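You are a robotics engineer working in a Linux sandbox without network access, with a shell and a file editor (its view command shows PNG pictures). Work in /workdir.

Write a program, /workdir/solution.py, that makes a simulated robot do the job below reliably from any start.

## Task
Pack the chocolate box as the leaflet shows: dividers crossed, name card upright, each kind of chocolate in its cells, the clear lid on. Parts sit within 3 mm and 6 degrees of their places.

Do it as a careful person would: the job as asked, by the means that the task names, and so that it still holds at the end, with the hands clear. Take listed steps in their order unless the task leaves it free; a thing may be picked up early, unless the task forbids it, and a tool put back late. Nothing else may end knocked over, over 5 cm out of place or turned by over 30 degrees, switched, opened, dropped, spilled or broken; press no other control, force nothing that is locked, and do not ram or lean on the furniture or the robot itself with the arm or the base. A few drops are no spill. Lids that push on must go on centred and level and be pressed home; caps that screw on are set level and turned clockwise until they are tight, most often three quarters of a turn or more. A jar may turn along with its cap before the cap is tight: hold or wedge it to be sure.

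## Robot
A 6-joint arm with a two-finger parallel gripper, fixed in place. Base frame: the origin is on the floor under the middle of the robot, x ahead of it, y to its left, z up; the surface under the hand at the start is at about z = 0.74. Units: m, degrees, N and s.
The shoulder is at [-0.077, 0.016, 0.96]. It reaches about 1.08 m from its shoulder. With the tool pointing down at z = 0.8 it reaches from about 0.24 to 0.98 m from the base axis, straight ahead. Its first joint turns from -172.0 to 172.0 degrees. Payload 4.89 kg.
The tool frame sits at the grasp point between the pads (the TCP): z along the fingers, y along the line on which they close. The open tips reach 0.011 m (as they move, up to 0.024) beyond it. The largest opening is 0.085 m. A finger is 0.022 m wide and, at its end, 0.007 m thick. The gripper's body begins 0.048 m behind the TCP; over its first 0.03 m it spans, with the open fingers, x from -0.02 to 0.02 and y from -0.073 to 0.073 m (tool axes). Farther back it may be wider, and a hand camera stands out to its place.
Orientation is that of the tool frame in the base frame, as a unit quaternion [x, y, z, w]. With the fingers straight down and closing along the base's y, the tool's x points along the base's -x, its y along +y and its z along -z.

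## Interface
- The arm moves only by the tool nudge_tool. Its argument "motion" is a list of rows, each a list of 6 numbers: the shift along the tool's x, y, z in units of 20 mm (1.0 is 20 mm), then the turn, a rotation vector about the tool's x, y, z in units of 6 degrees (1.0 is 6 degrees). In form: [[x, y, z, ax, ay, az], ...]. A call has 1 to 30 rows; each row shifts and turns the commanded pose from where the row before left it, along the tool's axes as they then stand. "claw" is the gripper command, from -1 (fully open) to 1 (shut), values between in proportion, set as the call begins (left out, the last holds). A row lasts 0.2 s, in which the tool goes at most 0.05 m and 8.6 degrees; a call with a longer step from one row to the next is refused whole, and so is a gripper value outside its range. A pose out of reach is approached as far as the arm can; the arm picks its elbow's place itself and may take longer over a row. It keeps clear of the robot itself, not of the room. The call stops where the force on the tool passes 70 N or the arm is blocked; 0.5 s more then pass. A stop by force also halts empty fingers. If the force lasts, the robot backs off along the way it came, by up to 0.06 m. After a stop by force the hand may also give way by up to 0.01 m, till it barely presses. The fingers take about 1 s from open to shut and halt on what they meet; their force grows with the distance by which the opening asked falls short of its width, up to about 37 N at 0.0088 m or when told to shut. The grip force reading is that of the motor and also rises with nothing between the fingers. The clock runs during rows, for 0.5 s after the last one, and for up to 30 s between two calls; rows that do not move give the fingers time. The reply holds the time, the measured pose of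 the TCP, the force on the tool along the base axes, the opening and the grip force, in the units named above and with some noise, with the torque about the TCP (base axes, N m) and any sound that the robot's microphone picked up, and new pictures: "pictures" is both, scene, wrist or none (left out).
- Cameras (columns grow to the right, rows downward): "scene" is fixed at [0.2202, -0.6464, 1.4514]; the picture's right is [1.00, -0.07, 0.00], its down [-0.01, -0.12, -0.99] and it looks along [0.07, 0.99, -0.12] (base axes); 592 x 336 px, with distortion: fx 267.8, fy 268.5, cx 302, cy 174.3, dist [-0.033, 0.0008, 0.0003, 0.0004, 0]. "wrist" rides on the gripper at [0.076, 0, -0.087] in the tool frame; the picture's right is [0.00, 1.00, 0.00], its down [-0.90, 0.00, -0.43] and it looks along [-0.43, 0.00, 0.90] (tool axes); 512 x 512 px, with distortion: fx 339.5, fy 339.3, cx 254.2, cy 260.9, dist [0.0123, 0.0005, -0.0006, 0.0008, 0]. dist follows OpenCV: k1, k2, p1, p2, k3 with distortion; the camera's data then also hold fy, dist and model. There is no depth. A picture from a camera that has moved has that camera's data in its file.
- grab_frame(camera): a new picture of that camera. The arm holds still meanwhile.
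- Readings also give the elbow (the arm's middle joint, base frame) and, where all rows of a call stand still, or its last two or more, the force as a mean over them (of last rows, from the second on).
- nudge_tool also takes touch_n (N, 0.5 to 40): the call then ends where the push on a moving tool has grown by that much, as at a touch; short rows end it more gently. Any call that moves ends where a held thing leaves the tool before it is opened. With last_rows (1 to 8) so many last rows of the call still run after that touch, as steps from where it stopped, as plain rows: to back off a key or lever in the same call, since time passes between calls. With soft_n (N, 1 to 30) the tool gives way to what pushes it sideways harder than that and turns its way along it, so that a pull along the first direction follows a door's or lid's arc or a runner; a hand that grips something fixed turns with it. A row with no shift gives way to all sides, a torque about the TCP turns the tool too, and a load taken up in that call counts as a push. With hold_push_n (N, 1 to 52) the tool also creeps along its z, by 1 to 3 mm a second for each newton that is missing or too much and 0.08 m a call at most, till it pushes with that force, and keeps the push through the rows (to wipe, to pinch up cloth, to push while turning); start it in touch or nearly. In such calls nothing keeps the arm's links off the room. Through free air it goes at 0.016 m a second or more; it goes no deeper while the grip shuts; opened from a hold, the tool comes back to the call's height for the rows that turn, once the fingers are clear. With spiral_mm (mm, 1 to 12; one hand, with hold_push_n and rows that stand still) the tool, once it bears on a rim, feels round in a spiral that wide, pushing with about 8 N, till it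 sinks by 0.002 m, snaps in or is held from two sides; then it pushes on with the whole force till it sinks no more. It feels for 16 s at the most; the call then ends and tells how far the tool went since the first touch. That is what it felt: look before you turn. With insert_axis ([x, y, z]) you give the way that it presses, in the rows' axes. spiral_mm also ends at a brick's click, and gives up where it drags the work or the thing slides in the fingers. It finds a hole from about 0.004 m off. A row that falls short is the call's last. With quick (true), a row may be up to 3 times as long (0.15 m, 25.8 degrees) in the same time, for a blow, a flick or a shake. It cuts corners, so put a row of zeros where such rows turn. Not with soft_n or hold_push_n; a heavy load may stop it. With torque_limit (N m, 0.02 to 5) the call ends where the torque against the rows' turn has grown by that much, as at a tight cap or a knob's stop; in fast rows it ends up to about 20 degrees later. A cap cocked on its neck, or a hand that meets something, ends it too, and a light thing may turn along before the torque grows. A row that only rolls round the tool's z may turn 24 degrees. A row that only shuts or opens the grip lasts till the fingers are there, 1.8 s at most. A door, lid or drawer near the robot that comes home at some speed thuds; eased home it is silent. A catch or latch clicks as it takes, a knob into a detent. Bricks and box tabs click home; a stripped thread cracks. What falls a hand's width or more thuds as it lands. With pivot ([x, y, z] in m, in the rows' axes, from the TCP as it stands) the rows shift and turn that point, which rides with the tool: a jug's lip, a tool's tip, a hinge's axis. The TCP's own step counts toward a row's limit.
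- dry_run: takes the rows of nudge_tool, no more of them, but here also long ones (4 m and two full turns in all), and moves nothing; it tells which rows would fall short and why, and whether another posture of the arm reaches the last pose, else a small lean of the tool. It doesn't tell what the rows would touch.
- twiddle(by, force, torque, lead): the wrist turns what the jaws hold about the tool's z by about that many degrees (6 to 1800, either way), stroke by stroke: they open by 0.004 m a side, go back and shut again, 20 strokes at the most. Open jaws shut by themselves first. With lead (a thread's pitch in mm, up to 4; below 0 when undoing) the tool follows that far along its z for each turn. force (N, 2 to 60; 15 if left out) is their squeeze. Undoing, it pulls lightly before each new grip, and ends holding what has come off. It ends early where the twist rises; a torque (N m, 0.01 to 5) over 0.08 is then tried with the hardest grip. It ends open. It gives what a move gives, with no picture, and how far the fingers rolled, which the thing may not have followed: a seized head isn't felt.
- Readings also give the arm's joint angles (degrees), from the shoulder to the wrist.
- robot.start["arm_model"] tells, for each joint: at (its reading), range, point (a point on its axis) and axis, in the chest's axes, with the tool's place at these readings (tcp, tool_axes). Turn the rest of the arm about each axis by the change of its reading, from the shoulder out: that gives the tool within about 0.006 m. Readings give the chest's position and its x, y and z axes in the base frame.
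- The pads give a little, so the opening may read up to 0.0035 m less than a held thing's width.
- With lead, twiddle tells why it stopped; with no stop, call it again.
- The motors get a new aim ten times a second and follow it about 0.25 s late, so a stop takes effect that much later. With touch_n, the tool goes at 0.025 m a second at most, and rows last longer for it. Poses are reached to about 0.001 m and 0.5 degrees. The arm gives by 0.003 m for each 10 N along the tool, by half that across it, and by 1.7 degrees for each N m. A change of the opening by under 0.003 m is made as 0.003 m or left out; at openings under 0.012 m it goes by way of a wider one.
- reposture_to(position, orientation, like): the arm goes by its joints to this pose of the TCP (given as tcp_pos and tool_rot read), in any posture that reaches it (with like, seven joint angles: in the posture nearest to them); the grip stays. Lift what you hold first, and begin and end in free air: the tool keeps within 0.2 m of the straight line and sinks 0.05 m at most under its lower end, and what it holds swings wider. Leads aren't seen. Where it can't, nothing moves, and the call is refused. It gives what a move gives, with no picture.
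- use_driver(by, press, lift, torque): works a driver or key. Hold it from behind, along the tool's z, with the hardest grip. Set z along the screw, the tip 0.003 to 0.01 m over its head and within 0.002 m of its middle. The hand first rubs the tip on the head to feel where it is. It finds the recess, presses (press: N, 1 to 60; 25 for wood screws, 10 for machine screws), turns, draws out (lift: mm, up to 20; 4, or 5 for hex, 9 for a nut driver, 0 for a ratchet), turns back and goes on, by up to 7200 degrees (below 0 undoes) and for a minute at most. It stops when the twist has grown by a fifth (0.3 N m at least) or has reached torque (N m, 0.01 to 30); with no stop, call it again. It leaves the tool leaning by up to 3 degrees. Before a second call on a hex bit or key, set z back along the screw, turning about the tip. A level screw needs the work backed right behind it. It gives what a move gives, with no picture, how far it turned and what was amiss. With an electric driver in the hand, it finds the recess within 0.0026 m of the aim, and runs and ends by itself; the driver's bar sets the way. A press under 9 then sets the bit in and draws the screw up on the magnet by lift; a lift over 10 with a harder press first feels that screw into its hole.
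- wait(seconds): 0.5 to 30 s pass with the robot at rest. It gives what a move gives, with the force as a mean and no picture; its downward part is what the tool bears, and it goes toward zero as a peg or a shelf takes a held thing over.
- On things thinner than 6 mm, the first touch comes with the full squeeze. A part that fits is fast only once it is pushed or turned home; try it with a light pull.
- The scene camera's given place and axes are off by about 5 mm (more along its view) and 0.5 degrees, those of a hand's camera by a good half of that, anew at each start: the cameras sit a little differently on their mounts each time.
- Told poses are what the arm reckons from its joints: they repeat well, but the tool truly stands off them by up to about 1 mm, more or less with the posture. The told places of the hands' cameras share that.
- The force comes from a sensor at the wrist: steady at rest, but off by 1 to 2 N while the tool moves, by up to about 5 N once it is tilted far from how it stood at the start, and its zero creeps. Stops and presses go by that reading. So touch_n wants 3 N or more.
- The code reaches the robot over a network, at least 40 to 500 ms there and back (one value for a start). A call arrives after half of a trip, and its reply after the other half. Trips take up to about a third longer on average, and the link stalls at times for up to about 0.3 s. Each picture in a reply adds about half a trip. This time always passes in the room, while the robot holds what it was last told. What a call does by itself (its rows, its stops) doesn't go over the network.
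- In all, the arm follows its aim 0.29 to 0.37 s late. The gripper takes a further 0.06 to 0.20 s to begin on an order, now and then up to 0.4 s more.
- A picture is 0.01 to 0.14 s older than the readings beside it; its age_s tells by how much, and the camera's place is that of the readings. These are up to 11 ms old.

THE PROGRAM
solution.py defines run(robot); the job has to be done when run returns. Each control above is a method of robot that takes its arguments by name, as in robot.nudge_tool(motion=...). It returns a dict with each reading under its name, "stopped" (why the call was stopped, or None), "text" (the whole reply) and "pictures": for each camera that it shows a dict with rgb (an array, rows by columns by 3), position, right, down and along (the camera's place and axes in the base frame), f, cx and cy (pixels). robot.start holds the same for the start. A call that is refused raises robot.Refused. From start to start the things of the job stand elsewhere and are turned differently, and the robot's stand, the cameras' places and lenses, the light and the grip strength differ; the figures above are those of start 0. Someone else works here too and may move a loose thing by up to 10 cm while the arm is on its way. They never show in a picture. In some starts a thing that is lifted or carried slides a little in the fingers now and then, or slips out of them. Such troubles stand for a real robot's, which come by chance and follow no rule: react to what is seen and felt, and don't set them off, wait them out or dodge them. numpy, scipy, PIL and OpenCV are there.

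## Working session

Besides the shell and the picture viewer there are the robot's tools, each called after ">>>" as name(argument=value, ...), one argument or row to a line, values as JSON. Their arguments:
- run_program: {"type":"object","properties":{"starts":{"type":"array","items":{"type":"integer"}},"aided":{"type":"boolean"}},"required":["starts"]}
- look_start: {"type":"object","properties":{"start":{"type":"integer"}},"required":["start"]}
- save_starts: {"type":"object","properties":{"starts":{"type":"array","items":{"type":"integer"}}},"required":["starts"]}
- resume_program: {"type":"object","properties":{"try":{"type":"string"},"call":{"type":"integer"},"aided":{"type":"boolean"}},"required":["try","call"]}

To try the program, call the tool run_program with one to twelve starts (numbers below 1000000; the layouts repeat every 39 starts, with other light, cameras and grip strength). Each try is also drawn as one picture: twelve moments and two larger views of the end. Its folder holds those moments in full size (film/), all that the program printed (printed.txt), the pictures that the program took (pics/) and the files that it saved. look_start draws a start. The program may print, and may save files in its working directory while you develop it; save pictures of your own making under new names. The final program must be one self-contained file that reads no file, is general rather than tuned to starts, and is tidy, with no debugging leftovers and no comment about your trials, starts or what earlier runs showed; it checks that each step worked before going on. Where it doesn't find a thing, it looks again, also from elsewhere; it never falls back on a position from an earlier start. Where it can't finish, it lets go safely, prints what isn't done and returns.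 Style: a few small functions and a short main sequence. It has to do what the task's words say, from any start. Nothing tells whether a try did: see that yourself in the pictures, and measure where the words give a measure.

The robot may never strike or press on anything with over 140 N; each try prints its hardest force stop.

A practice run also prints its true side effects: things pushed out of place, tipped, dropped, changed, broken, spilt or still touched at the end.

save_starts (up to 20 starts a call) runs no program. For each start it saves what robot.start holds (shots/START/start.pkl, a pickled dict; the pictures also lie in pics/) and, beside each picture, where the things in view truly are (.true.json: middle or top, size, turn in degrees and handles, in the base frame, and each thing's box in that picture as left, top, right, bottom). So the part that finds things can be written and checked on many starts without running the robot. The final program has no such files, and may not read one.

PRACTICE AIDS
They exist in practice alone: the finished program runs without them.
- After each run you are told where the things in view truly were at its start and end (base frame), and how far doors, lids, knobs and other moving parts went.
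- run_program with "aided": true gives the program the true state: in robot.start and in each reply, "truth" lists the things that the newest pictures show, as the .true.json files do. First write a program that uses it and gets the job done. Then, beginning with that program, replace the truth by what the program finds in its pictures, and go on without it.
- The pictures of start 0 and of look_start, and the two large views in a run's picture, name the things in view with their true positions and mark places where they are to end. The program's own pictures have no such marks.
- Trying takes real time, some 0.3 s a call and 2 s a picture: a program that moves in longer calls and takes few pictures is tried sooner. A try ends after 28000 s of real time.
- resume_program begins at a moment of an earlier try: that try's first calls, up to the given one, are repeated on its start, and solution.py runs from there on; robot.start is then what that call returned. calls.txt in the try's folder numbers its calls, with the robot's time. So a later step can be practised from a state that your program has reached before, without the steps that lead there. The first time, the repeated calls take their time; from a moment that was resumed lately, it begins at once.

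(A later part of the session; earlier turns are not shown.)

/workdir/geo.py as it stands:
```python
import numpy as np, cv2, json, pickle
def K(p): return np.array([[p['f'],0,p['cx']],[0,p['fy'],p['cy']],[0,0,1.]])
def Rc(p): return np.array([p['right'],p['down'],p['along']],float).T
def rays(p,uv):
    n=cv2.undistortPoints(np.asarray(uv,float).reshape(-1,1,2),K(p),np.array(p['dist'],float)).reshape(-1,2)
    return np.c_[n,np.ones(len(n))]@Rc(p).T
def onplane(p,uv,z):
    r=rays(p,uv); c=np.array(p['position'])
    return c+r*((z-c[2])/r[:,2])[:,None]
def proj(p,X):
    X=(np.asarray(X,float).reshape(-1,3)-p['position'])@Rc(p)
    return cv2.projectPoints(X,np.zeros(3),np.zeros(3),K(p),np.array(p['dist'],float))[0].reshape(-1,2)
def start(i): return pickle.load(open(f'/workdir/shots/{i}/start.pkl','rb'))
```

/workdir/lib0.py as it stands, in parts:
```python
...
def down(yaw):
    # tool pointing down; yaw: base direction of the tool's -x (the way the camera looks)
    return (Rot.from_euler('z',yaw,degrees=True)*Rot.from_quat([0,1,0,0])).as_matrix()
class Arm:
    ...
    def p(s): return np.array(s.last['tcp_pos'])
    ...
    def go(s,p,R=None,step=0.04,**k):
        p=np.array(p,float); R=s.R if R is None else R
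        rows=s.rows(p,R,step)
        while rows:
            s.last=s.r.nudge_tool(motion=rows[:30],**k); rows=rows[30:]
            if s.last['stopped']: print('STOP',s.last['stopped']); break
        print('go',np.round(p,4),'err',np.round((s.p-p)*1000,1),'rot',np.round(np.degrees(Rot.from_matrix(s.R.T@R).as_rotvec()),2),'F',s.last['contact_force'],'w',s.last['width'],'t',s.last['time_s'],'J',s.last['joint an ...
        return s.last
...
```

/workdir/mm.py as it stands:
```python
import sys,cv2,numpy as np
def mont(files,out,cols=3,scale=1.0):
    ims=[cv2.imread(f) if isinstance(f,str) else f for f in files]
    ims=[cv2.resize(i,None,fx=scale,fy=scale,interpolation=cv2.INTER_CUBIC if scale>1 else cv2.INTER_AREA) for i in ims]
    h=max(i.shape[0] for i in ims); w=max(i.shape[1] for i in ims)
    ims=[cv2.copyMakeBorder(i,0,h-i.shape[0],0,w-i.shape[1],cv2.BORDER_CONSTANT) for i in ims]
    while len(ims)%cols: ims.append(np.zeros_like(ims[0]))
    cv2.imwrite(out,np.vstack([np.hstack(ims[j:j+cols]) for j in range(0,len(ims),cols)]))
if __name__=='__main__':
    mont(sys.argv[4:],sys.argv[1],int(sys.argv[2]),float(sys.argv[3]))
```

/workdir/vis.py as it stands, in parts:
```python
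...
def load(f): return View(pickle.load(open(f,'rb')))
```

```bash
cd /workdir; python3 - <<'E'
import json,numpy as np
from geo import *
for i in range(39):
    T={}
    for c in ('scene','wrist'):
        for t in json.load(open(f'shots/{i}/pics/000_{c}.true.json'))['things']: T[(t['name'],tuple(t['centre']))]=t
    r=lambda t:np.hypot(t['centre'][0]-.06,t['centre'][1])
    for t in T.values():
        if t['tilt']: print(i,round(r(t),2),{k:v for k,v in t.items() if k!='box'})
E
cat lib0.py > solution.py; cat >> solution.py <<'E'
def run(robot):
    a=Arm(robot)
    T={t['name']:t for t in robot.start['truth']}
    b=np.array(T['chocolate box']['centre']); b0=np.degrees(np.arctan2(b[1],b[0]-.06))
    def shot(name):
        a.last=robot.nudge_tool(motion=[[0]*6]*2,pictures='wrist'); pickle.dump(a.last,open(name+'.pkl','wb'))
    a.go([a.p[0],a.p[1],1.13])
    for k,(db,r,tilt) in enumerate(((15,0.66,0),(-8,0.56,0),(-8,0.84,0),(-28,0.84,0),(-32,0.56,0))):
        h=np.radians(b0+db)
        a.go([0.06+r*np.cos(h),r*np.sin(h),1.10],down(b0+db)); shot(f's{k}')
E
sed -i "s/^        print('go'.*$/        pass/" solution.py
```

```text
1 0.84 {'name': 'dark chocolate', 'centre': [0.897, -0.09, 0.758], 'size': [0.027, 0.027, 0.027], 'yaw': -117.0, 'tilt': 27, 'foot_top_z': [0.737, 0.778]}
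3 0.56 {'name': 'milk chocolate', 'centre': [0.44, 0.408, 0.752], 'size': [0.025, 0.025, 0.022], 'yaw': -72.0, 'tilt': 90, 'foot_top_z': [0.74, 0.765]}
4 0.75 {'name': 'dark chocolate', 'centre': [0.732, -0.339, 0.753], 'size': [0.027, 0.027, 0.027], 'yaw': 4.0, 'tilt': 91, 'foot_top_z': [0.736, 0.77]}
6 0.87 {'name': 'milk chocolate', 'centre': [0.683, 0.611, 0.752], 'size': [0.025, 0.025, 0.022], 'yaw': 138.0, 'tilt': 90, 'foot_top_z': [0.74, 0.765]}
12 0.85 {'name': 'milk chocolate', 'centre': [0.443, 0.759, 0.752], 'size': [0.025, 0.025, 0.022], 'yaw': -74.0, 'tilt': 90, 'foot_top_z': [0.74, 0.765]}
17 0.78 {'name': 'dark chocolate', 'centre': [0.797, 0.27, 0.758], 'size': [0.027, 0.027, 0.027], 'yaw': -128.0, 'tilt': 26, 'foot_top_z': [0.739, 0.777]}
19 0.77 {'name': 'milk chocolate', 'centre': [0.604, 0.544, 0.752], 'size': [0.025, 0.025, 0.022], 'yaw': -167.0, 'tilt': 90, 'foot_top_z': [0.74, 0.765]}
20 0.77 {'name': 'dark chocolate', 'centre': [0.76, 0.321, 0.753], 'size': [0.027, 0.027, 0.027], 'yaw': -133.0, 'tilt': 91, 'foot_top_z': [0.735, 0.772]}
20 0.87 {'name': 'pink chocolate', 'centre': [0.872, 0.323, 0.757], 'size': [0.027, 0.027, 0.025], 'yaw': 75.0, 'tilt': 30, 'foot_top_z': [0.737, 0.777]}
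23 0.69 {'name': 'pink chocolate', 'centre': [0.418, 0.594, 0.753], 'size': [0.027, 0.027, 0.025], 'yaw': -94.0, 'tilt': 90, 'foot_top_z': [0.738, 0.769]}
24 0.69 {'name': 'dark chocolate', 'centre': [0.511, 0.521, 0.753], 'size': [0.027, 0.027, 0.027], 'yaw': -89.0, 'tilt': 91, 'foot_top_z': [0.735, 0.772]}
28 0.92 {'name': 'milk chocolate', 'centre': [0.652, 0.701, 0.755], 'size': [0.025, 0.025, 0.022], 'yaw': -16.0, 'tilt': 24, 'foot_top_z': [0.74, 0.77]}
33 0.88 {'name': 'dark chocolate', 'centre': [0.569, 0.717, 0.753], 'size': [0.027, 0.027, 0.027], 'yaw': 1.0, 'tilt': 91, 'foot_top_z': [0.735, 0.772]}
33 0.74 {'name': 'milk chocolate', 'centre': [0.6, 0.499, 0.755], 'size': [0.025, 0.025, 0.022], 'yaw': -156.0, 'tilt': 25, 'foot_top_z': [0.74, 0.77]}
```

>>> run_program(
  starts=[40,42,43,45,51,56,58,59,62,63,67,72],
  aided=true,
)

```text
start 40: the program ran to its end; ended at 23 s after 11 calls; force stops 0; side effects: none; picture: runs/007_start40/film.png
truly, at the start (base frame, m): chocolate box middle [0.68, 0.227, 0.751], turned 0.0 degrees; long divider middle [0.697, 0.483, 0.756], turned -93.0 degrees; long divider middle [0.729, 0.481, 0.756], turned -93.0 degrees; short divider middle [0.761, 0.48, 0.756], turned -93.0 degrees; short divider middle [0.793, 0.478, 0.756], turned -93.0 degrees; short divider middle [0.825, 0.476, 0.756], turned -93.0 degrees; name card middle [0.857, 0.474, 0.764], turned -93.0 degrees; dark chocolate middle [0.845, 0.154, 0.754], turned -141.0 degrees; dark chocolate middle [0.82, 0.073, 0.764], turned 14.0 degrees; dark chocolate middle [0.84, -0.043, 0.764], turned 127.0 degrees; dark chocolate middle [0.897, -0.09, 0.758], turned -117.0 degrees; milk chocolate middle [0.681, 0.108, 0.751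], turned 56.0 degrees; milk chocolate middle [0.612, 0.056, 0.751], turned -114.0 degrees; milk chocolate middle [0.795, -0.197, 0.751], turned -10.0 degrees; milk chocolate middle [0.733, -0.173, 0.751], turned 152.0 degrees; pink chocolate middle [0.77, 0.338, 0.752], turned 65.0 degrees
truly, at the end (base frame, m): chocolate box middle [0.68, 0.227, 0.751], turned 0.0 degrees; long divider middle [0.697, 0.483, 0.756], turned -93.0 degrees; long divider middle [0.729, 0.481, 0.756], turned -93.0 degrees; short divider middle [0.761, 0.48, 0.756], turned -93.0 degrees; short divider middle [0.793, 0.478, 0.756], turned -93.0 degrees; short divider middle [0.825, 0.476, 0.756], turned -93.0 degrees; name card middle [0.857, 0.474, 0.764], turned -93.0 degrees; dark chocolate middle [0.845, 0.154, 0.754], turned -141.0 degrees; dark chocolate middle [0.82, 0.073, 0.764], turned 14.0 degrees; dark chocolate middle [0.84, -0.043, 0.764], turned 127.0 degrees; dark chocolate middle [0.897, -0.09, 0.758], turned -117.0 degrees; milk chocolate middle [0.681, 0.108, 0.751], turned 56.0 degrees; milk chocolate middle [0.612, 0.056, 0.751], turned -114.0 degrees; milk chocolate middle [0.795, -0.197, 0.751], turned -10.0 degrees; milk chocolate middle [0.733, -0.173, 0.751], turned 152.0 degrees; pink chocolate middle [0.77, 0.338, 0.752], turned 65.0 degrees

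start 42: the program ran to its end; ended at 19 s after 11 calls; force stops 0; side effects: none; picture: runs/007_start42/film.png
truly, at the start (base frame, m): chocolate box middle [0.406, 0.519, 0.751], turned -45.0 degrees; long divider middle [0.124, 0.587, 0.756], turned -51.0 degrees; long divider middle [0.149, 0.607, 0.756], turned -51.0 degrees; short divider middle [0.173, 0.628, 0.756], turned -51.0 degrees; short divider middle [0.198, 0.648, 0.756], turned -51.0 degrees; short divider middle [0.223, 0.668, 0.756], turned -51.0 degrees; name card middle [0.248, 0.688, 0.764], turned -51.0 degrees; dark chocolate middle [0.326, 0.606, 0.754], turned 139.0 degrees; dark chocolate middle [0.728, 0.379, 0.754], turned 130.0 degrees; dark chocolate middle [0.62, 0.513, 0.754], turned 103.0 degrees; dark chocolate middle [0.496, 0.185, 0.754], turned -15.0 degrees; milk chocolate middle [0.44, 0.408, 0.752], turned -72.0 degrees; milk chocolate middle [0.624, 0.301, 0.761], turned 0.0 degrees; milk chocolate middle [0.556, 0.136, 0.751], turned 61.0 degrees; milk chocolate middle [0.359, 0.225, 0.751], turned -16.0 degrees; pink chocolate middle [0.239, 0.455, 0.752], turned -13.0 degrees
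truly, at the end (base frame, m): chocolate box middle [0.406, 0.519, 0.751], turned -45.0 degrees; long divider middle [0.124, 0.587, 0.756], turned -51.0 degrees; long divider middle [0.149, 0.607, 0.756], turned -51.0 degrees; short divider middle [0.173, 0.628, 0.756], turned -51.0 degrees; short divider middle [0.198, 0.648, 0.756], turned -51.0 degrees; short divider middle [0.223, 0.668, 0.756], turned -51.0 degrees; name card middle [0.248, 0.688, 0.764], turned -51.0 degrees; dark chocolate middle [0.326, 0.606, 0.754], turned 139.0 degrees; dark chocolate middle [0.728, 0.379, 0.754], turned 130.0 degrees; dark chocolate middle [0.62, 0.513, 0.754], turned 103.0 degrees; dark chocolate middle [0.496, 0.185, 0.754], turned -15.0 degrees; milk chocolate middle [0.44, 0.408, 0.752], turned -72.0 degrees; milk chocolate middle [0.624, 0.301, 0.761], turned 0.0 degrees; milk chocolate middle [0.556, 0.136, 0.751], turned 61.0 degrees; milk chocolate middle [0.359, 0.225, 0.751], turned -16.0 degrees; pink chocolate middle [0.239, 0.455, 0.752], turned -13.0 degrees

start 43: the program ran to its end; ended at 25 s after 11 calls; force stops 0; side effects: none; picture: runs/007_start43/film.png
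truly, at the start (base frame, m): chocolate box middle [0.705, 0.031, 0.751], turned -90.0 degrees; long divider middle [0.621, 0.311, 0.756], turned -127.0 degrees; short divider middle [0.698, 0.253, 0.756], turned -127.0 degrees; short divider middle [0.724, 0.234, 0.756], turned -127.0 degrees; name card middle [0.749, 0.215, 0.764], turned -127.0 degrees; dark chocolate middle [0.94, -0.092, 0.754], turned -2.0 degrees; dark chocolate middle [0.732, -0.339, 0.753], turned 4.0 degrees; dark chocolate middle [0.548, -0.22, 0.754], turned -112.0 degrees; dark chocolate middle [0.618, -0.235, 0.764], turned 74.0 degrees; milk chocolate middle [0.53, 0.059, 0.751], turned 88.0 degrees; milk chocolate middle [0.589, 0.123, 0.751], turned 147.0 degrees; milk chocolate middle [0.486, 0.08, 0.751], turned 97.0 degrees; milk chocolate middle [0.761, -0.411, 0.751], turned 154.0 degrees; pink chocolate middle [0.52, -0.057, 0.752], turned 178.0 degrees; pink chocolate middle [0.828, -0.348, 0.752], turned -54.0 degrees; white chocolate middle [0.585, -0.047, 0.75], turned 170.0 degrees
truly, at the end (base frame, m): chocolate box middle [0.705, 0.031, 0.751], turned -90.0 degrees; long divider middle [0.621, 0.311, 0.756], turned -127.0 degrees; short divider middle [0.698, 0.253, 0.756], turned -127.0 degrees; short divider middle [0.724, 0.234, 0.756], turned -127.0 degrees; name card middle [0.749, 0.215, 0.764], turned -127.0 degrees; dark chocolate middle [0.94, -0.092, 0.754], turned -2.0 degrees; dark chocolate middle [0.732, -0.339, 0.753], turned 4.0 degrees; dark chocolate middle [0.548, -0.22, 0.754], turned -112.0 degrees; dark chocolate middle [0.618, -0.235, 0.764], turned 74.0 degrees; milk chocolate middle [0.53, 0.059, 0.751], turned 88.0 degrees; milk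 chocolate middle [0.589, 0.123, 0.751], turned 147.0 degrees; milk chocolate middle [0.486, 0.08, 0.751], turned 97.0 degrees; milk chocolate middle [0.761, -0.411, 0.751], turned 154.0 degrees; pink chocolate middle [0.52, -0.057, 0.752], turned 178.0 degrees; pink chocolate middle [0.828, -0.348, 0.752], turned -54.0 degrees; white chocolate middle [0.585, -0.047, 0.75], turned 170.0 degrees

start 45: the program ran to its end; ended at 20 s after 11 calls; force stops 0; side effects: none; picture: runs/007_start45/film.png
truly, at the start (base frame, m): chocolate box middle [0.328, 0.602, 0.751], turned 5.0 degrees; long divider middle [0.064, 0.592, 0.756], turned -16.0 degrees; long divider middle [0.073, 0.622, 0.756], turned -16.0 degrees; short divider middle [0.082, 0.653, 0.756], turned -16.0 degrees; short divider middle [0.091, 0.684, 0.756], turned -16.0 degrees; short divider middle [0.1, 0.714, 0.756], turned -16.0 degrees; name card middle [0.109, 0.745, 0.764], turned -16.0 degrees; dark chocolate middle [0.457, 0.459, 0.754], turned -46.0 degrees; dark chocolate middle [0.759, 0.633, 0.754], turned -179.0 degrees; dark chocolate middle [0.53, 0.543, 0.764], turned -23.0 degrees; dark chocolate middle [0.478, 0.356, 0.754], turned 100.0 degrees; milk chocolate middle [0.602, 0.607, 0.761], turned 28.0 degrees; milk chocolate middle [0.683, 0.611, 0.752], turned 138.0 degrees; milk chocolate middle [0.71, 0.699, 0.751], turned 115.0 degrees; pink chocolate middle [0.376, 0.465, 0.752], turned 104.0 degrees; pink chocolate middle [0.466, 0.484, 0.753], turned -7.0 degrees
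truly, at the end (base frame, m): chocolate box middle [0.328, 0.602, 0.751], turned 5.0 degrees; long divider middle [0.064, 0.592, 0.756], turned -16.0 degrees; long divider middle [0.073, 0.622, 0.756], turned -16.0 degrees; short divider middle [0.082, 0.653, 0.756], turned -16.0 degrees; short divider middle [0.091, 0.684, 0.756], turned -16.0 degrees; short divider middle [0.1, 0.714, 0.756], turned -16.0 degrees; name card middle [0.109, 0.745, 0.764], turned -16.0 degrees; dark chocolate middle [0.457, 0.459, 0.754], turned -46.0 degrees; dark chocolate middle [0.759, 0.633, 0.754], turned -179.0 degrees; dark chocolate middle [0.53, 0.543, 0.764], turned -23.0 degrees; dark chocolate middle [0.478, 0.356, 0.754], turned 100.0 degrees; milk chocolate middle [0.601, 0.746, 0.751], turned 47.0 degrees; milk chocolate middle [0.602, 0.607, 0.761], turned 28.0 degrees; milk chocolate middle [0.683, 0.611, 0.752], turned 138.0 degrees; milk chocolate middle [0.71, 0.699, 0.751], turned 115.0 degrees; pink chocolate middle [0.376, 0.465, 0.752], turned 104.0 degrees

start 51: the program ran to its end; ended at 25 s after 11 calls; force stops 0; side effects: none; picture: runs/007_start51/film.png
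truly, at the start (base frame, m): chocolate box middle [0.314, 0.655, 0.751], turned 8.0 degrees; long divider middle [0.102, 0.515, 0.756], turned 28.0 degrees; long divider middle [0.087, 0.543, 0.756], turned 28.0 degrees; short divider middle [0.072, 0.571, 0.756], turned 28.0 degrees; short divider middle [0.057, 0.6, 0.756], turned 28.0 degrees; short divider middle [0.043, 0.628, 0.756], turned 28.0 degrees; name card middle [0.028, 0.656, 0.764], turned 28.0 degrees; dark chocolate middle [0.522, 0.699, 0.764], turned 107.0 degrees; dark chocolate middle [0.38, 0.533, 0.754], turned -52.0 degrees; dark chocolate middle [0.31, 0.48, 0.754], turned -140.0 degrees; dark chocolate middle [0.716, 0.578, 0.754], turned -92.0 degrees; milk chocolate middle [0.443, 0.759, 0.752], turned -74.0 degrees; milk chocolate middle [0.517, 0.514, 0.751], turned -127.0 degrees; milk chocolate middle [0.521, 0.775, 0.751], turned 48.0 degrees; milk chocolate middle [0.603, 0.384, 0.751], turned -61.0 degrees; pink chocolate middle [0.653, 0.778, 0.752], turned -34.0 degrees
truly, at the end (base frame, m): chocolate box middle [0.314, 0.655, 0.751], turned 8.0 degrees; long divider middle [0.102, 0.515, 0.756], turned 28.0 degrees; long divider middle [0.087, 0.543, 0.756], turned 28.0 degrees; short divider middle [0.072, 0.571, 0.756], turned 28.0 degrees; short divider middle [0.057, 0.6, 0.756], turned 28.0 degrees; short divider middle [0.043, 0.628, 0.756], turned 28.0 degrees; name card middle [0.028, 0.656, 0.764], turned 28.0 degrees; dark chocolate middle [0.522, 0.699, 0.764], turned 107.0 degrees; dark chocolate middle [0.38, 0.533, 0.754], turned -52.0 degrees; dark chocolate middle [0.31, 0.48, 0.754], turned -140.0 degrees; dark chocolate middle [0.716, 0.578, 0.754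], turned -92.0 degrees; milk chocolate middle [0.443, 0.759, 0.752], turned -74.0 degrees; milk chocolate middle [0.517, 0.514, 0.751], turned -127.0 degrees; milk chocolate middle [0.521, 0.775, 0.751], turned 48.0 degrees; milk chocolate middle [0.603, 0.384, 0.751], turned -61.0 degrees; pink chocolate middle [0.653, 0.778, 0.752], turned -34.0 degrees

start 56: the program ran to its end; ended at 21 s after 11 calls; force stops 0; side effects: none; picture: runs/007_start56/film.png
truly, at the start (base frame, m): chocolate box middle [0.442, 0.433, 0.751], turned -154.0 degrees; long divider middle [0.278, 0.612, 0.756], turned -59.0 degrees; long divider middle [0.306, 0.628, 0.756], turned -59.0 degrees; short divider middle [0.333, 0.644, 0.756], turned -59.0 degrees; short divider middle [0.361, 0.66, 0.756], turned -59.0 degrees; short divider middle [0.388, 0.677, 0.756], turned -59.0 degrees; name card middle [0.416, 0.693, 0.764], turned -59.0 degrees; dark chocolate middle [0.767, 0.314, 0.764], turned -145.0 degrees; dark chocolate middle [0.7, 0.52, 0.754], turned -129.0 degrees; dark chocolate middle [0.797, 0.27, 0.758], turned -128.0 degrees; dark chocolate middle [0.752, 0.175, 0.754], turned -168.0 degrees; milk chocolate middle [0.933, 0.33, 0.751], turned -30.0 degrees; milk chocolate middle [0.847, 0.227, 0.751], turned -48.0 degrees; milk chocolate middle [0.848, 0.407, 0.751], turned -101.0 degrees; milk chocolate middle [0.568, 0.299, 0.751], turned -85.0 degrees; pink chocolate middle [0.655, 0.407, 0.762], turned 140.0 degrees
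truly, at the end (base frame, m): chocolate box middle [0.442, 0.433, 0.751], turned -154.0 degrees; long divider middle [0.278, 0.612, 0.756], turned -59.0 degrees; long divider middle [0.306, 0.628, 0.756], turned -59.0 degrees; short divider middle [0.333, 0.644, 0.756], turned -59.0 degrees; short divider middle [0.361, 0.66, 0.756], turned -59.0 degrees; short divider middle [0.388, 0.677, 0.756], turned -59.0 degrees; name card middle [0.416, 0.693, 0.764], turned -59.0 degrees; dark chocolate middle [0.767, 0.314, 0.764], turned -145.0 degrees; dark chocolate middle [0.7, 0.52, 0.754], turned -129.0 degrees; dark chocolate middle [0.797, 0.27, 0.758], turned -128.0 degrees; dark chocolate middle [0.752, 0.175, 0.754], turned -168.0 degrees; milk chocolate middle [0.933, 0.33, 0.751], turned -30.0 degrees; milk chocolate middle [0.847, 0.227, 0.751], turned -48.0 degrees; milk chocolate middle [0.848, 0.407, 0.751], turned -101.0 degrees; milk chocolate middle [0.568, 0.299, 0.751], turned -85.0 degrees; pink chocolate middle [0.655, 0.407, 0.762], turned 140.0 degrees

start 58: the program ran to its end; ended at 22 s after 11 calls; force stops 0; side effects: none; picture: runs/007_start58/film.png
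truly, at the start (base frame, m): chocolate box middle [0.375, 0.657, 0.751], turned 5.0 degrees; long divider middle [0.213, 0.459, 0.756], turned 23.0 degrees; long divider middle [0.201, 0.489, 0.756], turned 23.0 degrees; short divider middle [0.188, 0.518, 0.756], turned 23.0 degrees; short divider middle [0.176, 0.547, 0.756], turned 23.0 degrees; short divider middle [0.163, 0.577, 0.756], turned 23.0 degrees; name card middle [0.15, 0.606, 0.764], turned 23.0 degrees; dark chocolate middle [0.492, 0.794, 0.754], turned 143.0 degrees; dark chocolate middle [0.383, 0.447, 0.754], turned 118.0 degrees; dark chocolate middle [0.554, 0.795, 0.754], turned 60.0 degrees; dark chocolate middle [0.637, 0.801, 0.754], turned -129.0 degrees; milk chocolate middle [0.766, 0.639, 0.751], turned 11.0 degrees; milk chocolate middle [0.604, 0.544, 0.752], turned -167.0 degrees; milk chocolate middle [0.527, 0.688, 0.761], turned -46.0 degrees; milk chocolate middle [0.696, 0.805, 0.751], turned -122.0 degrees; pink chocolate middle [0.416, 0.508, 0.752], turned 77.0 degrees
truly, at the end (base frame, m): chocolate box middle [0.375, 0.657, 0.751], turned 5.0 degrees; long divider middle [0.213, 0.459, 0.756], turned 23.0 degrees; long divider middle [0.201, 0.489, 0.756], turned 23.0 degrees; short divider middle [0.188, 0.518, 0.756], turned 23.0 degrees; short divider middle [0.176, 0.547, 0.756], turned 23.0 degrees; short divider middle [0.163, 0.577, 0.756], turned 23.0 degrees; name card middle [0.15, 0.606, 0.764], turned 23.0 degrees; dark chocolate middle [0.492, 0.794, 0.754], turned 143.0 degrees; dark chocolate middle [0.383, 0.447, 0.754], turned 118.0 degrees; dark chocolate middle [0.554, 0.795, 0.754], turned 60.0 degrees; dark chocolate middle [0.637, 0.801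, 0.754], turned -129.0 degrees; milk chocolate middle [0.766, 0.639, 0.751], turned 11.0 degrees; milk chocolate middle [0.604, 0.544, 0.752], turned -167.0 degrees; milk chocolate middle [0.527, 0.688, 0.761], turned -46.0 degrees; milk chocolate middle [0.696, 0.805, 0.751], turned -122.0 degrees; pink chocolate middle [0.416, 0.508, 0.752], turned 77.0 degrees

start 59: the program ran to its end; ended at 24 s after 11 calls; force stops 0; side effects: none; picture: runs/007_start59/film.png
truly, at the start (base frame, m): chocolate box middle [0.562, 0.244, 0.751], turned 132.0 degrees; long divider middle [0.472, 0.491, 0.756], turned -29.0 degrees; long divider middle [0.487, 0.519, 0.756], turned -29.0 degrees; short divider middle [0.503, 0.547, 0.756], turned -29.0 degrees; short divider middle [0.518, 0.576, 0.756], turned -29.0 degrees; short divider middle [0.534, 0.604, 0.756], turned -29.0 degrees; name card middle [0.549, 0.632, 0.764], turned -29.0 degrees; dark chocolate middle [0.975, 0.037, 0.754], turned 175.0 degrees; dark chocolate middle [0.759, 0.321, 0.753], turned -133.0 degrees; dark chocolate middle [0.743, 0.089, 0.754], turned -70.0 degrees; dark chocolate middle [0.676, 0.101, 0.754], turned 87.0 degrees; milk chocolate middle [0.786, 0.508, 0.751], turned -38.0 degrees; milk chocolate middle [0.867, 0.007, 0.751], turned -95.0 degrees; milk chocolate middle [0.889, 0.258, 0.761], turned 96.0 degrees; milk chocolate middle [1.035, 0.243, 0.751], turned -137.0 degrees; pink chocolate middle [0.872, 0.324, 0.757], turned 75.0 degrees
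truly, at the end (base frame, m): chocolate box middle [0.562, 0.244, 0.751], turned 132.0 degrees; long divider middle [0.472, 0.491, 0.756], turned -29.0 degrees; long divider middle [0.487, 0.519, 0.756], turned -29.0 degrees; short divider middle [0.503, 0.547, 0.756], turned -29.0 degrees; short divider middle [0.518, 0.576, 0.756], turned -29.0 degrees; short divider middle [0.534, 0.604, 0.756], turned -29.0 degrees; name card middle [0.549, 0.632, 0.764], turned -29.0 degrees; dark chocolate middle [0.975, 0.037, 0.754], turned 175.0 degrees; dark chocolate middle [0.759, 0.321, 0.753], turned -133.0 degrees; dark chocolate middle [0.743, 0.089, 0.754], turned -70.0 degrees; dark chocolate middle [0.676, 0.101, 0.754], turned 87.0 degrees; milk chocolate middle [0.786, 0.508, 0.751], turned -38.0 degrees; milk chocolate middle [0.867, 0.007, 0.751], turned -95.0 degrees; milk chocolate middle [0.889, 0.258, 0.761], turned 96.0 degrees; milk chocolate middle [1.035, 0.243, 0.751], turned -137.0 degrees; pink chocolate middle [0.872, 0.324, 0.757], turned 75.0 degrees

start 62: the program ran to its end; ended at 19 s after 11 calls; force stops 0; side effects: none; picture: runs/007_start62/film.png
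truly, at the start (base frame, m): chocolate box middle [0.309, 0.666, 0.751], turned -2.0 degrees; long divider middle [0.128, 0.585, 0.756], turned 28.0 degrees; long divider middle [0.113, 0.613, 0.756], turned 28.0 degrees; short divider middle [0.098, 0.642, 0.756], turned 28.0 degrees; short divider middle [0.084, 0.67, 0.756], turned 28.0 degrees; short divider middle [0.069, 0.698, 0.756], turned 28.0 degrees; name card middle [0.054, 0.727, 0.764], turned 28.0 degrees; dark chocolate middle [0.69, 0.762, 0.754], turned -144.0 degrees; dark chocolate middle [0.408, 0.538, 0.754], turned -47.0 degrees; dark chocolate middle [0.627, 0.831, 0.754], turned 69.0 degrees; dark chocolate middle [0.514, 0.439, 0.754], turned 166.0 degrees; milk chocolate middle [0.319, 0.508, 0.751], turned 113.0 degrees; milk chocolate middle [0.47, 0.854, 0.751], turned 174.0 degrees; milk chocolate middle [0.621, 0.5, 0.751], turned -133.0 degrees; milk chocolate middle [0.458, 0.469, 0.751], turned -48.0 degrees; pink chocolate middle [0.743, 0.676, 0.752], turned -53.0 degrees
truly, at the end (base frame, m): chocolate box middle [0.309, 0.666, 0.751], turned -2.0 degrees; long divider middle [0.128, 0.585, 0.756], turned 28.0 degrees; long divider middle [0.113, 0.613, 0.756], turned 28.0 degrees; short divider middle [0.098, 0.642, 0.756], turned 28.0 degrees; short divider middle [0.084, 0.67, 0.756], turned 28.0 degrees; short divider middle [0.069, 0.698, 0.756], turned 28.0 degrees; name card middle [0.054, 0.727, 0.764], turned 28.0 degrees; dark chocolate middle [0.69, 0.762, 0.754], turned -144.0 degrees; dark chocolate middle [0.408, 0.538, 0.754], turned -47.0 degrees; dark chocolate middle [0.627, 0.831, 0.754], turned 69.0 degrees; dark chocolate middle [0.514, 0.439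, 0.754], turned 166.0 degrees; milk chocolate middle [0.319, 0.508, 0.751], turned 113.0 degrees; milk chocolate middle [0.47, 0.854, 0.751], turned 174.0 degrees; milk chocolate middle [0.621, 0.5, 0.751], turned -133.0 degrees; milk chocolate middle [0.458, 0.469, 0.751], turned -48.0 degrees; pink chocolate middle [0.743, 0.676, 0.752], turned -53.0 degrees

start 63: the program ran to its end; ended at 22 s after 11 calls; force stops 0; side effects: none; picture: runs/007_start63/film.png
truly, at the start (base frame, m): chocolate box middle [0.414, 0.604, 0.751], turned -4.0 degrees; long divider middle [0.167, 0.529, 0.756], turned -22.0 degrees; long divider middle [0.179, 0.558, 0.756], turned -22.0 degrees; short divider middle [0.191, 0.588, 0.756], turned -22.0 degrees; short divider middle [0.203, 0.618, 0.756], turned -22.0 degrees; short divider middle [0.214, 0.648, 0.756], turned -22.0 degrees; name card middle [0.226, 0.677, 0.764], turned -22.0 degrees; dark chocolate middle [0.347, 0.45, 0.754], turned 55.0 degrees; dark chocolate middle [0.511, 0.521, 0.753], turned -89.0 degrees; dark chocolate middle [0.807, 0.695, 0.754], turned 99.0 degrees; dark chocolate middle [0.406, 0.45, 0.754], turned -77.0 degrees; milk chocolate middle [0.592, 0.459, 0.751], turned -97.0 degrees; milk chocolate middle [0.776, 0.482, 0.751], turned 179.0 degrees; milk chocolate middle [0.7, 0.562, 0.761], turned 94.0 degrees; milk chocolate middle [0.552, 0.734, 0.751], turned -172.0 degrees; pink chocolate middle [0.569, 0.597, 0.762], turned -119.0 degrees
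truly, at the end (base frame, m): chocolate box middle [0.414, 0.604, 0.751], turned -4.0 degrees; long divider middle [0.167, 0.529, 0.756], turned -22.0 degrees; long divider middle [0.179, 0.558, 0.756], turned -22.0 degrees; short divider middle [0.191, 0.588, 0.756], turned -22.0 degrees; short divider middle [0.203, 0.618, 0.756], turned -22.0 degrees; short divider middle [0.214, 0.648, 0.756], turned -22.0 degrees; name card middle [0.226, 0.677, 0.764], turned -22.0 degrees; dark chocolate middle [0.347, 0.45, 0.754], turned 55.0 degrees; dark chocolate middle [0.511, 0.521, 0.753], turned -89.0 degrees; dark chocolate middle [0.807, 0.695, 0.754], turned 99.0 degrees; dark chocolate middle [0.406, 0.45, 0.754], turned -77.0 degrees; milk chocolate middle [0.592, 0.459, 0.751], turned -97.0 degrees; milk chocolate middle [0.776, 0.482, 0.751], turned 179.0 degrees; milk chocolate middle [0.7, 0.562, 0.761], turned 94.0 degrees; milk chocolate middle [0.552, 0.734, 0.751], turned -172.0 degrees; pink chocolate middle [0.569, 0.597, 0.762], turned -119.0 degrees

start 67: the program ran to its end; ended at 21 s after 11 calls; force stops 0; side effects: none; picture: runs/007_start67/film.png
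truly, at the start (base frame, m): chocolate box middle [0.425, 0.611, 0.751], turned 4.0 degrees; long divider middle [0.196, 0.486, 0.756], turned -13.0 degrees; long divider middle [0.203, 0.517, 0.756], turned -13.0 degrees; short divider middle [0.211, 0.548, 0.756], turned -13.0 degrees; short divider middle [0.218, 0.579, 0.756], turned -13.0 degrees; short divider middle [0.226, 0.61, 0.756], turned -13.0 degrees; name card middle [0.233, 0.641, 0.764], turned -13.0 degrees; dark chocolate middle [0.665, 0.594, 0.764], turned -70.0 degrees; dark chocolate middle [0.753, 0.524, 0.764], turned -28.0 degrees; dark chocolate middle [0.464, 0.361, 0.754], turned -39.0 degrees; dark chocolate middle [0.543, 0.734, 0.754], turned -147.0 degrees; milk chocolate middle [0.561, 0.66, 0.761], turned 76.0 degrees; milk chocolate middle [0.652, 0.701, 0.755], turned -16.0 degrees; milk chocolate middle [0.839, 0.609, 0.751], turned 160.0 degrees; milk chocolate middle [0.84, 0.668, 0.751], turned -164.0 degrees; pink chocolate middle [0.495, 0.444, 0.752], turned 98.0 degrees
truly, at the end (base frame, m): chocolate box middle [0.425, 0.611, 0.751], turned 4.0 degrees; long divider middle [0.196, 0.486, 0.756], turned -13.0 degrees; long divider middle [0.203, 0.517, 0.756], turned -13.0 degrees; short divider middle [0.211, 0.548, 0.756], turned -13.0 degrees; short divider middle [0.218, 0.579, 0.756], turned -13.0 degrees; short divider middle [0.226, 0.61, 0.756], turned -13.0 degrees; name card middle [0.233, 0.641, 0.764], turned -13.0 degrees; dark chocolate middle [0.665, 0.594, 0.764], turned -70.0 degrees; dark chocolate middle [0.753, 0.524, 0.764], turned -28.0 degrees; dark chocolate middle [0.464, 0.361, 0.754], turned -39.0 degrees; dark chocolate middle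 [0.543, 0.734, 0.754], turned -147.0 degrees; milk chocolate middle [0.561, 0.66, 0.761], turned 76.0 degrees; milk chocolate middle [0.652, 0.701, 0.755], turned -16.0 degrees; milk chocolate middle [0.839, 0.609, 0.751], turned 160.0 degrees; milk chocolate middle [0.84, 0.668, 0.751], turned -164.0 degrees; pink chocolate middle [0.495, 0.444, 0.752], turned 98.0 degrees

start 72: the program ran to its end; ended at 26 s after 11 calls; force stops 0; side effects: none; picture: runs/007_start72/film.png
truly, at the start (base frame, m): chocolate box middle [0.32, 0.616, 0.751], turned 0.0 degrees; long divider middle [0.121, 0.548, 0.756], turned 25.0 degrees; long divider middle [0.108, 0.577, 0.756], turned 25.0 degrees; short divider middle [0.094, 0.606, 0.756], turned 25.0 degrees; short divider middle [0.081, 0.635, 0.756], turned 25.0 degrees; short divider middle [0.068, 0.664, 0.756], turned 25.0 degrees; name card middle [0.054, 0.693, 0.764], turned 25.0 degrees; dark chocolate middle [0.628, 0.745, 0.754], turned 133.0 degrees; dark chocolate middle [0.547, 0.745, 0.754], turned 165.0 degrees; dark chocolate middle [0.569, 0.717, 0.753], turned 1.0 degrees; dark chocolate middle [0.417, 0.468, 0.754], turned 81.0 degrees; milk chocolate middle [0.361, 0.418, 0.751], turned 120.0 degrees; milk chocolate middle [0.6, 0.499, 0.755], turned -156.0 degrees; milk chocolate middle [0.579, 0.548, 0.761], turned 169.0 degrees; milk chocolate middle [0.581, 0.378, 0.751], turned -145.0 degrees; pink chocolate middle [0.22, 0.475, 0.752], turned 68.0 degrees
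truly, at the end (base frame, m): chocolate box middle [0.32, 0.616, 0.751], turned 0.0 degrees; long divider middle [0.121, 0.548, 0.756], turned 25.0 degrees; long divider middle [0.108, 0.577, 0.756], turned 25.0 degrees; short divider middle [0.094, 0.606, 0.756], turned 25.0 degrees; short divider middle [0.081, 0.635, 0.756], turned 25.0 degrees; short divider middle [0.068, 0.664, 0.756], turned 25.0 degrees; name card middle [0.054, 0.693, 0.764], turned 25.0 degrees; dark chocolate middle [0.628, 0.745, 0.754], turned 133.0 degrees; dark chocolate middle [0.547, 0.745, 0.754], turned 165.0 degrees; dark chocolate middle [0.569, 0.717, 0.753], turned 1.0 degrees; dark chocolate middle [0.417, 0.468, 0.754], turned 81.0 degrees; milk chocolate middle [0.361, 0.418, 0.751], turned 120.0 degrees; milk chocolate middle [0.6, 0.499, 0.755], turned -156.0 degrees; milk chocolate middle [0.579, 0.548, 0.761], turned 169.0 degrees; milk chocolate middle [0.581, 0.378, 0.751], turned -145.0 degrees; pink chocolate middle [0.22, 0.475, 0.752], turned 68.0 degrees
```

```bash
cd /workdir
python3 - <<'E'
import pickle,cv2
from mm import mont
ims=[pickle.load(open(f'runs/007_start{s}/s{i}.pkl','rb'))['pictures']['wrist']['rgb'][::-1,::-1,::-1].copy() for s in (59,72,62) for i in (1,2,3,4)]
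mont(ims,'tmp/a.png',4,1)
E
```

```text
(no output)
```

View /workdir/tmp/a.png

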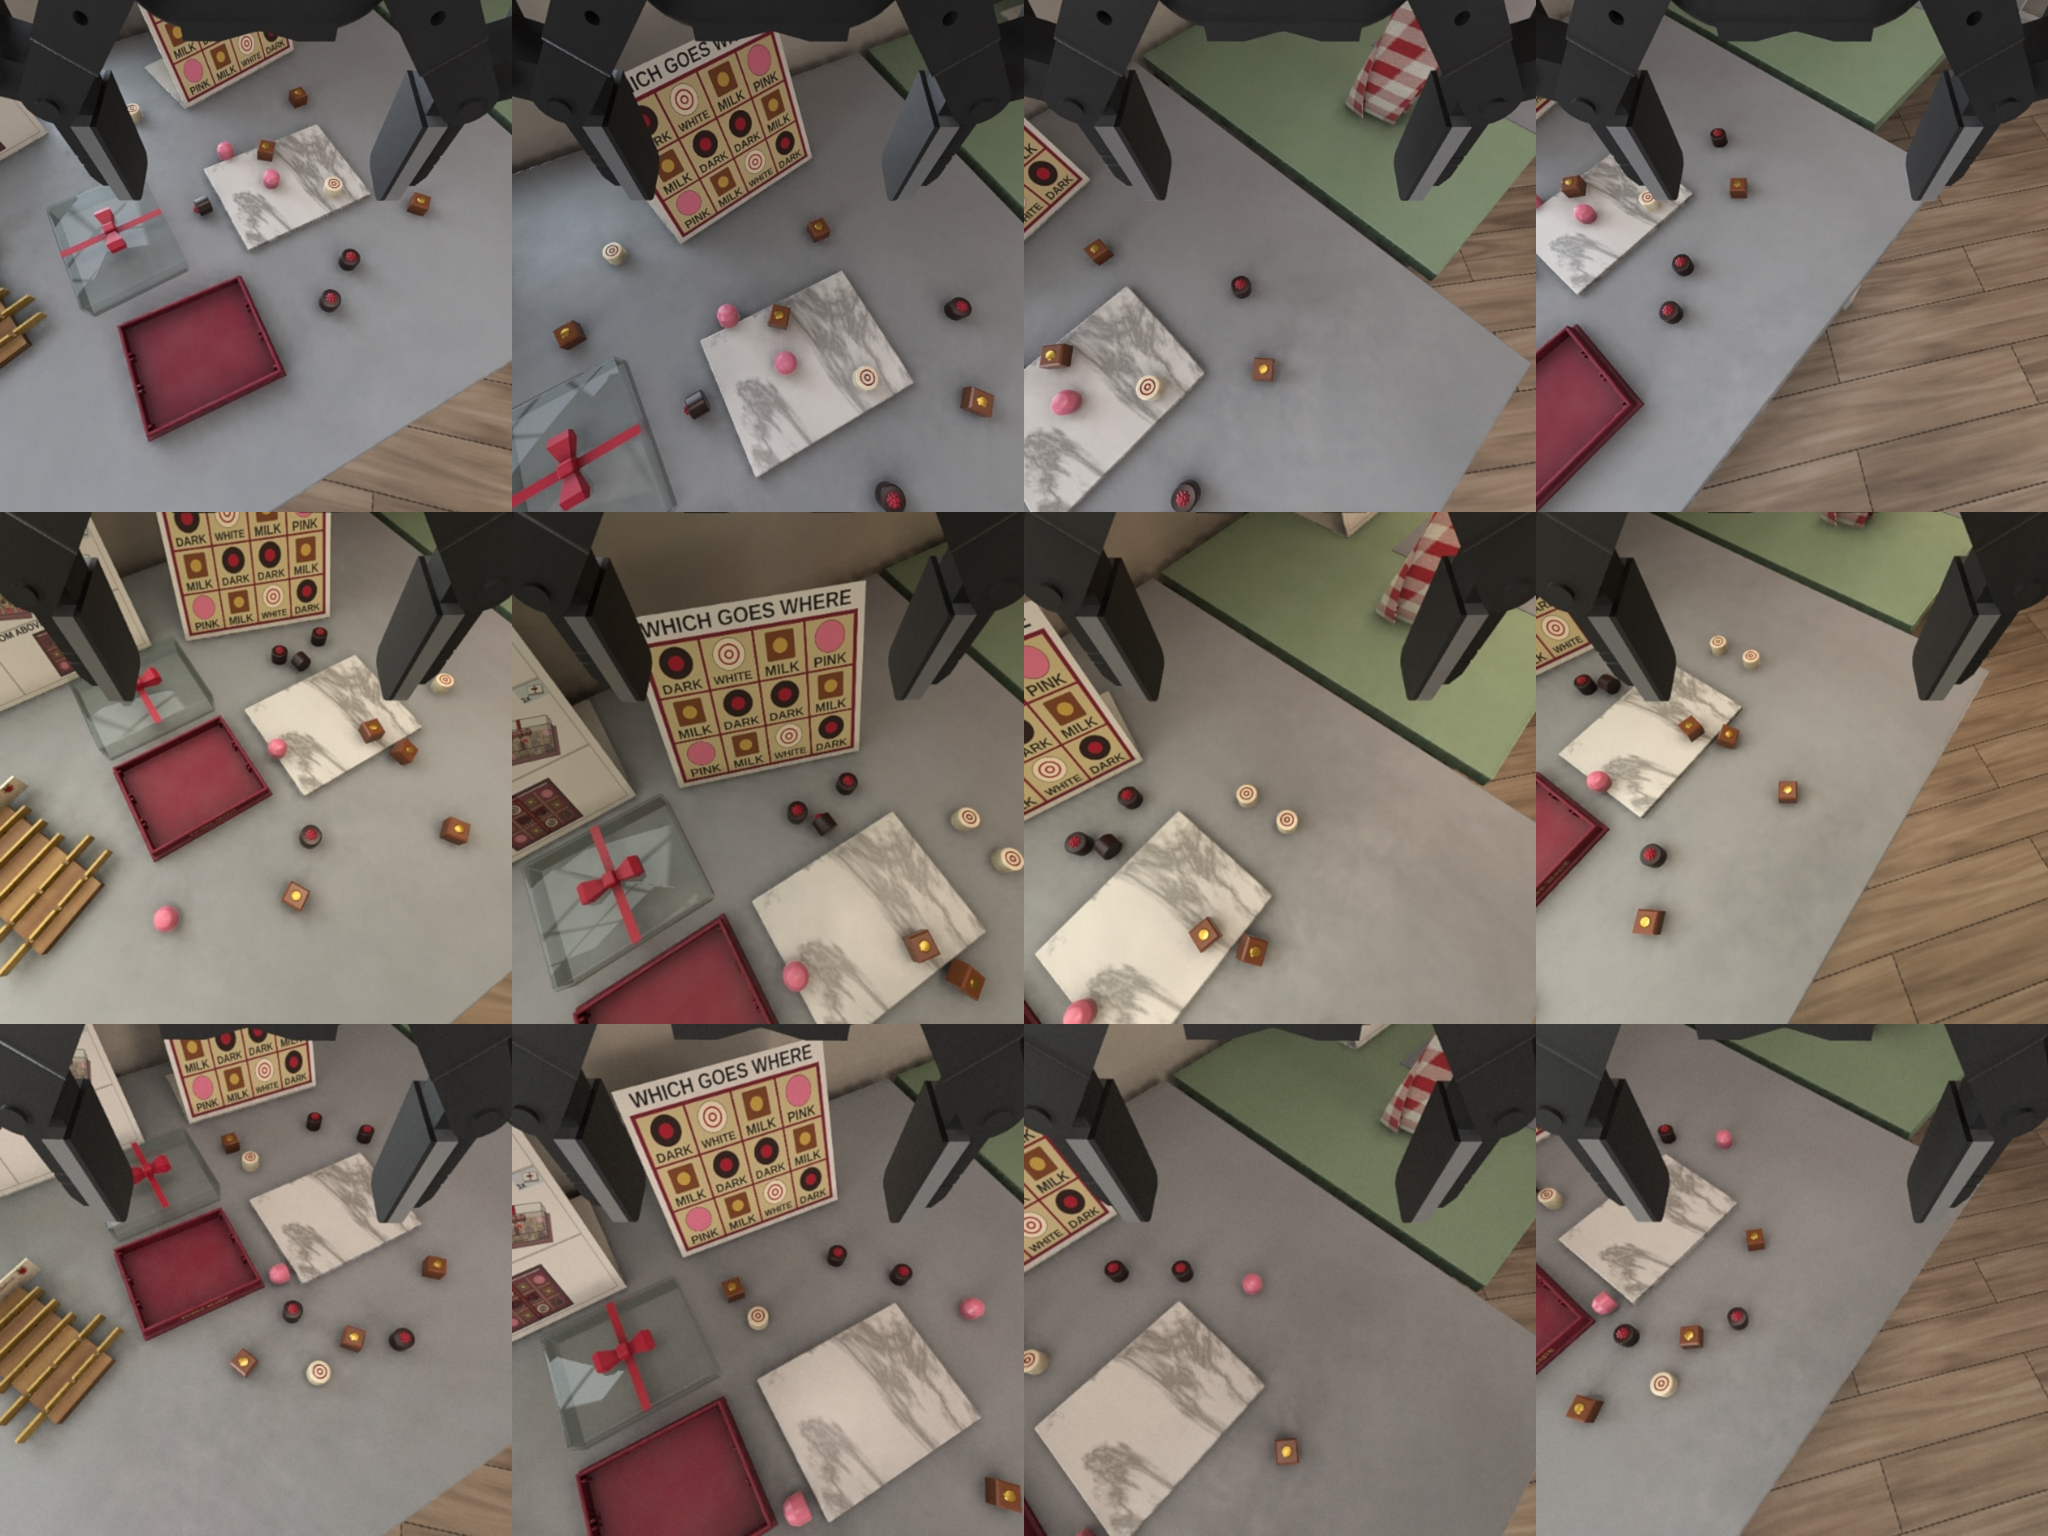

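```bash
cd /workdir; cat > col.py <<'E'
from vis import *
import json,glob
def truth(i):
    T={}
    for c in ('scene','wrist'):
        for t in json.load(open(f'shots/{i%39}/pics/000_{c}.true.json'))['things']: T[(t['name'],tuple(t['centre']))]=t
    return list(T.values())
def wb(rgb):
    f=rgb[::4,::4].reshape(-1,3); m=f.max(1); ok=(m>70)&(m<235)&((m-f.min(1))<0.22*m)
    return np.median(f[ok],0)
if __name__=='__main__':
    import matplotlib; matplotlib.use('Agg'); import matplotlib.pyplot as plt
E
python3 -c "import matplotlib; print(matplotlib.__version__)"; python3 - <<'E'
from col import *
from mm import mont
out=[]
for s,i in ((59,1),(72,0),(62,2),(43,1),(45,2),(40,2)):
    v=load(f'runs/007_start{s}/s{i}.pkl'); g=wb(v.rgb); c=np.log(cv2.GaussianBlur(v.rgb,(0,0),0.6)/g+0.04)
    a=c[...,0]-c[...,1]; b=c[...,1]-c[...,2]; L=c.max(2)
    print(s,g)
    im=np.stack([128+b*250,128+L*100,128+a*150],-1)
    out+=[np.clip(v.rgb/g*128,0,255).astype(np.uint8)[::-1,::-1,::-1],np.clip(128+b*300,0,255).astype(np.uint8)[::-1,::-1,None].repeat(3,2)]
mont([np.ascontiguousarray(o) for o in out],'tmp/a.png',4,1)
E
```

```text
59 [139. 139. 141.]
72 [167. 163. 150.]
62 [122. 115. 109.]
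43 [132. 130. 119.]
45 [ 99. 102. 105.]
40 [137. 139. 139.]Traceback (most recent call last):
  File "<string>", line 1, in <module>
    import matplotlib; print(matplotlib.__version__)
    ^^^^^^^^^^^^^^^^^
ModuleNotFoundError: No module named 'matplotlib'
```

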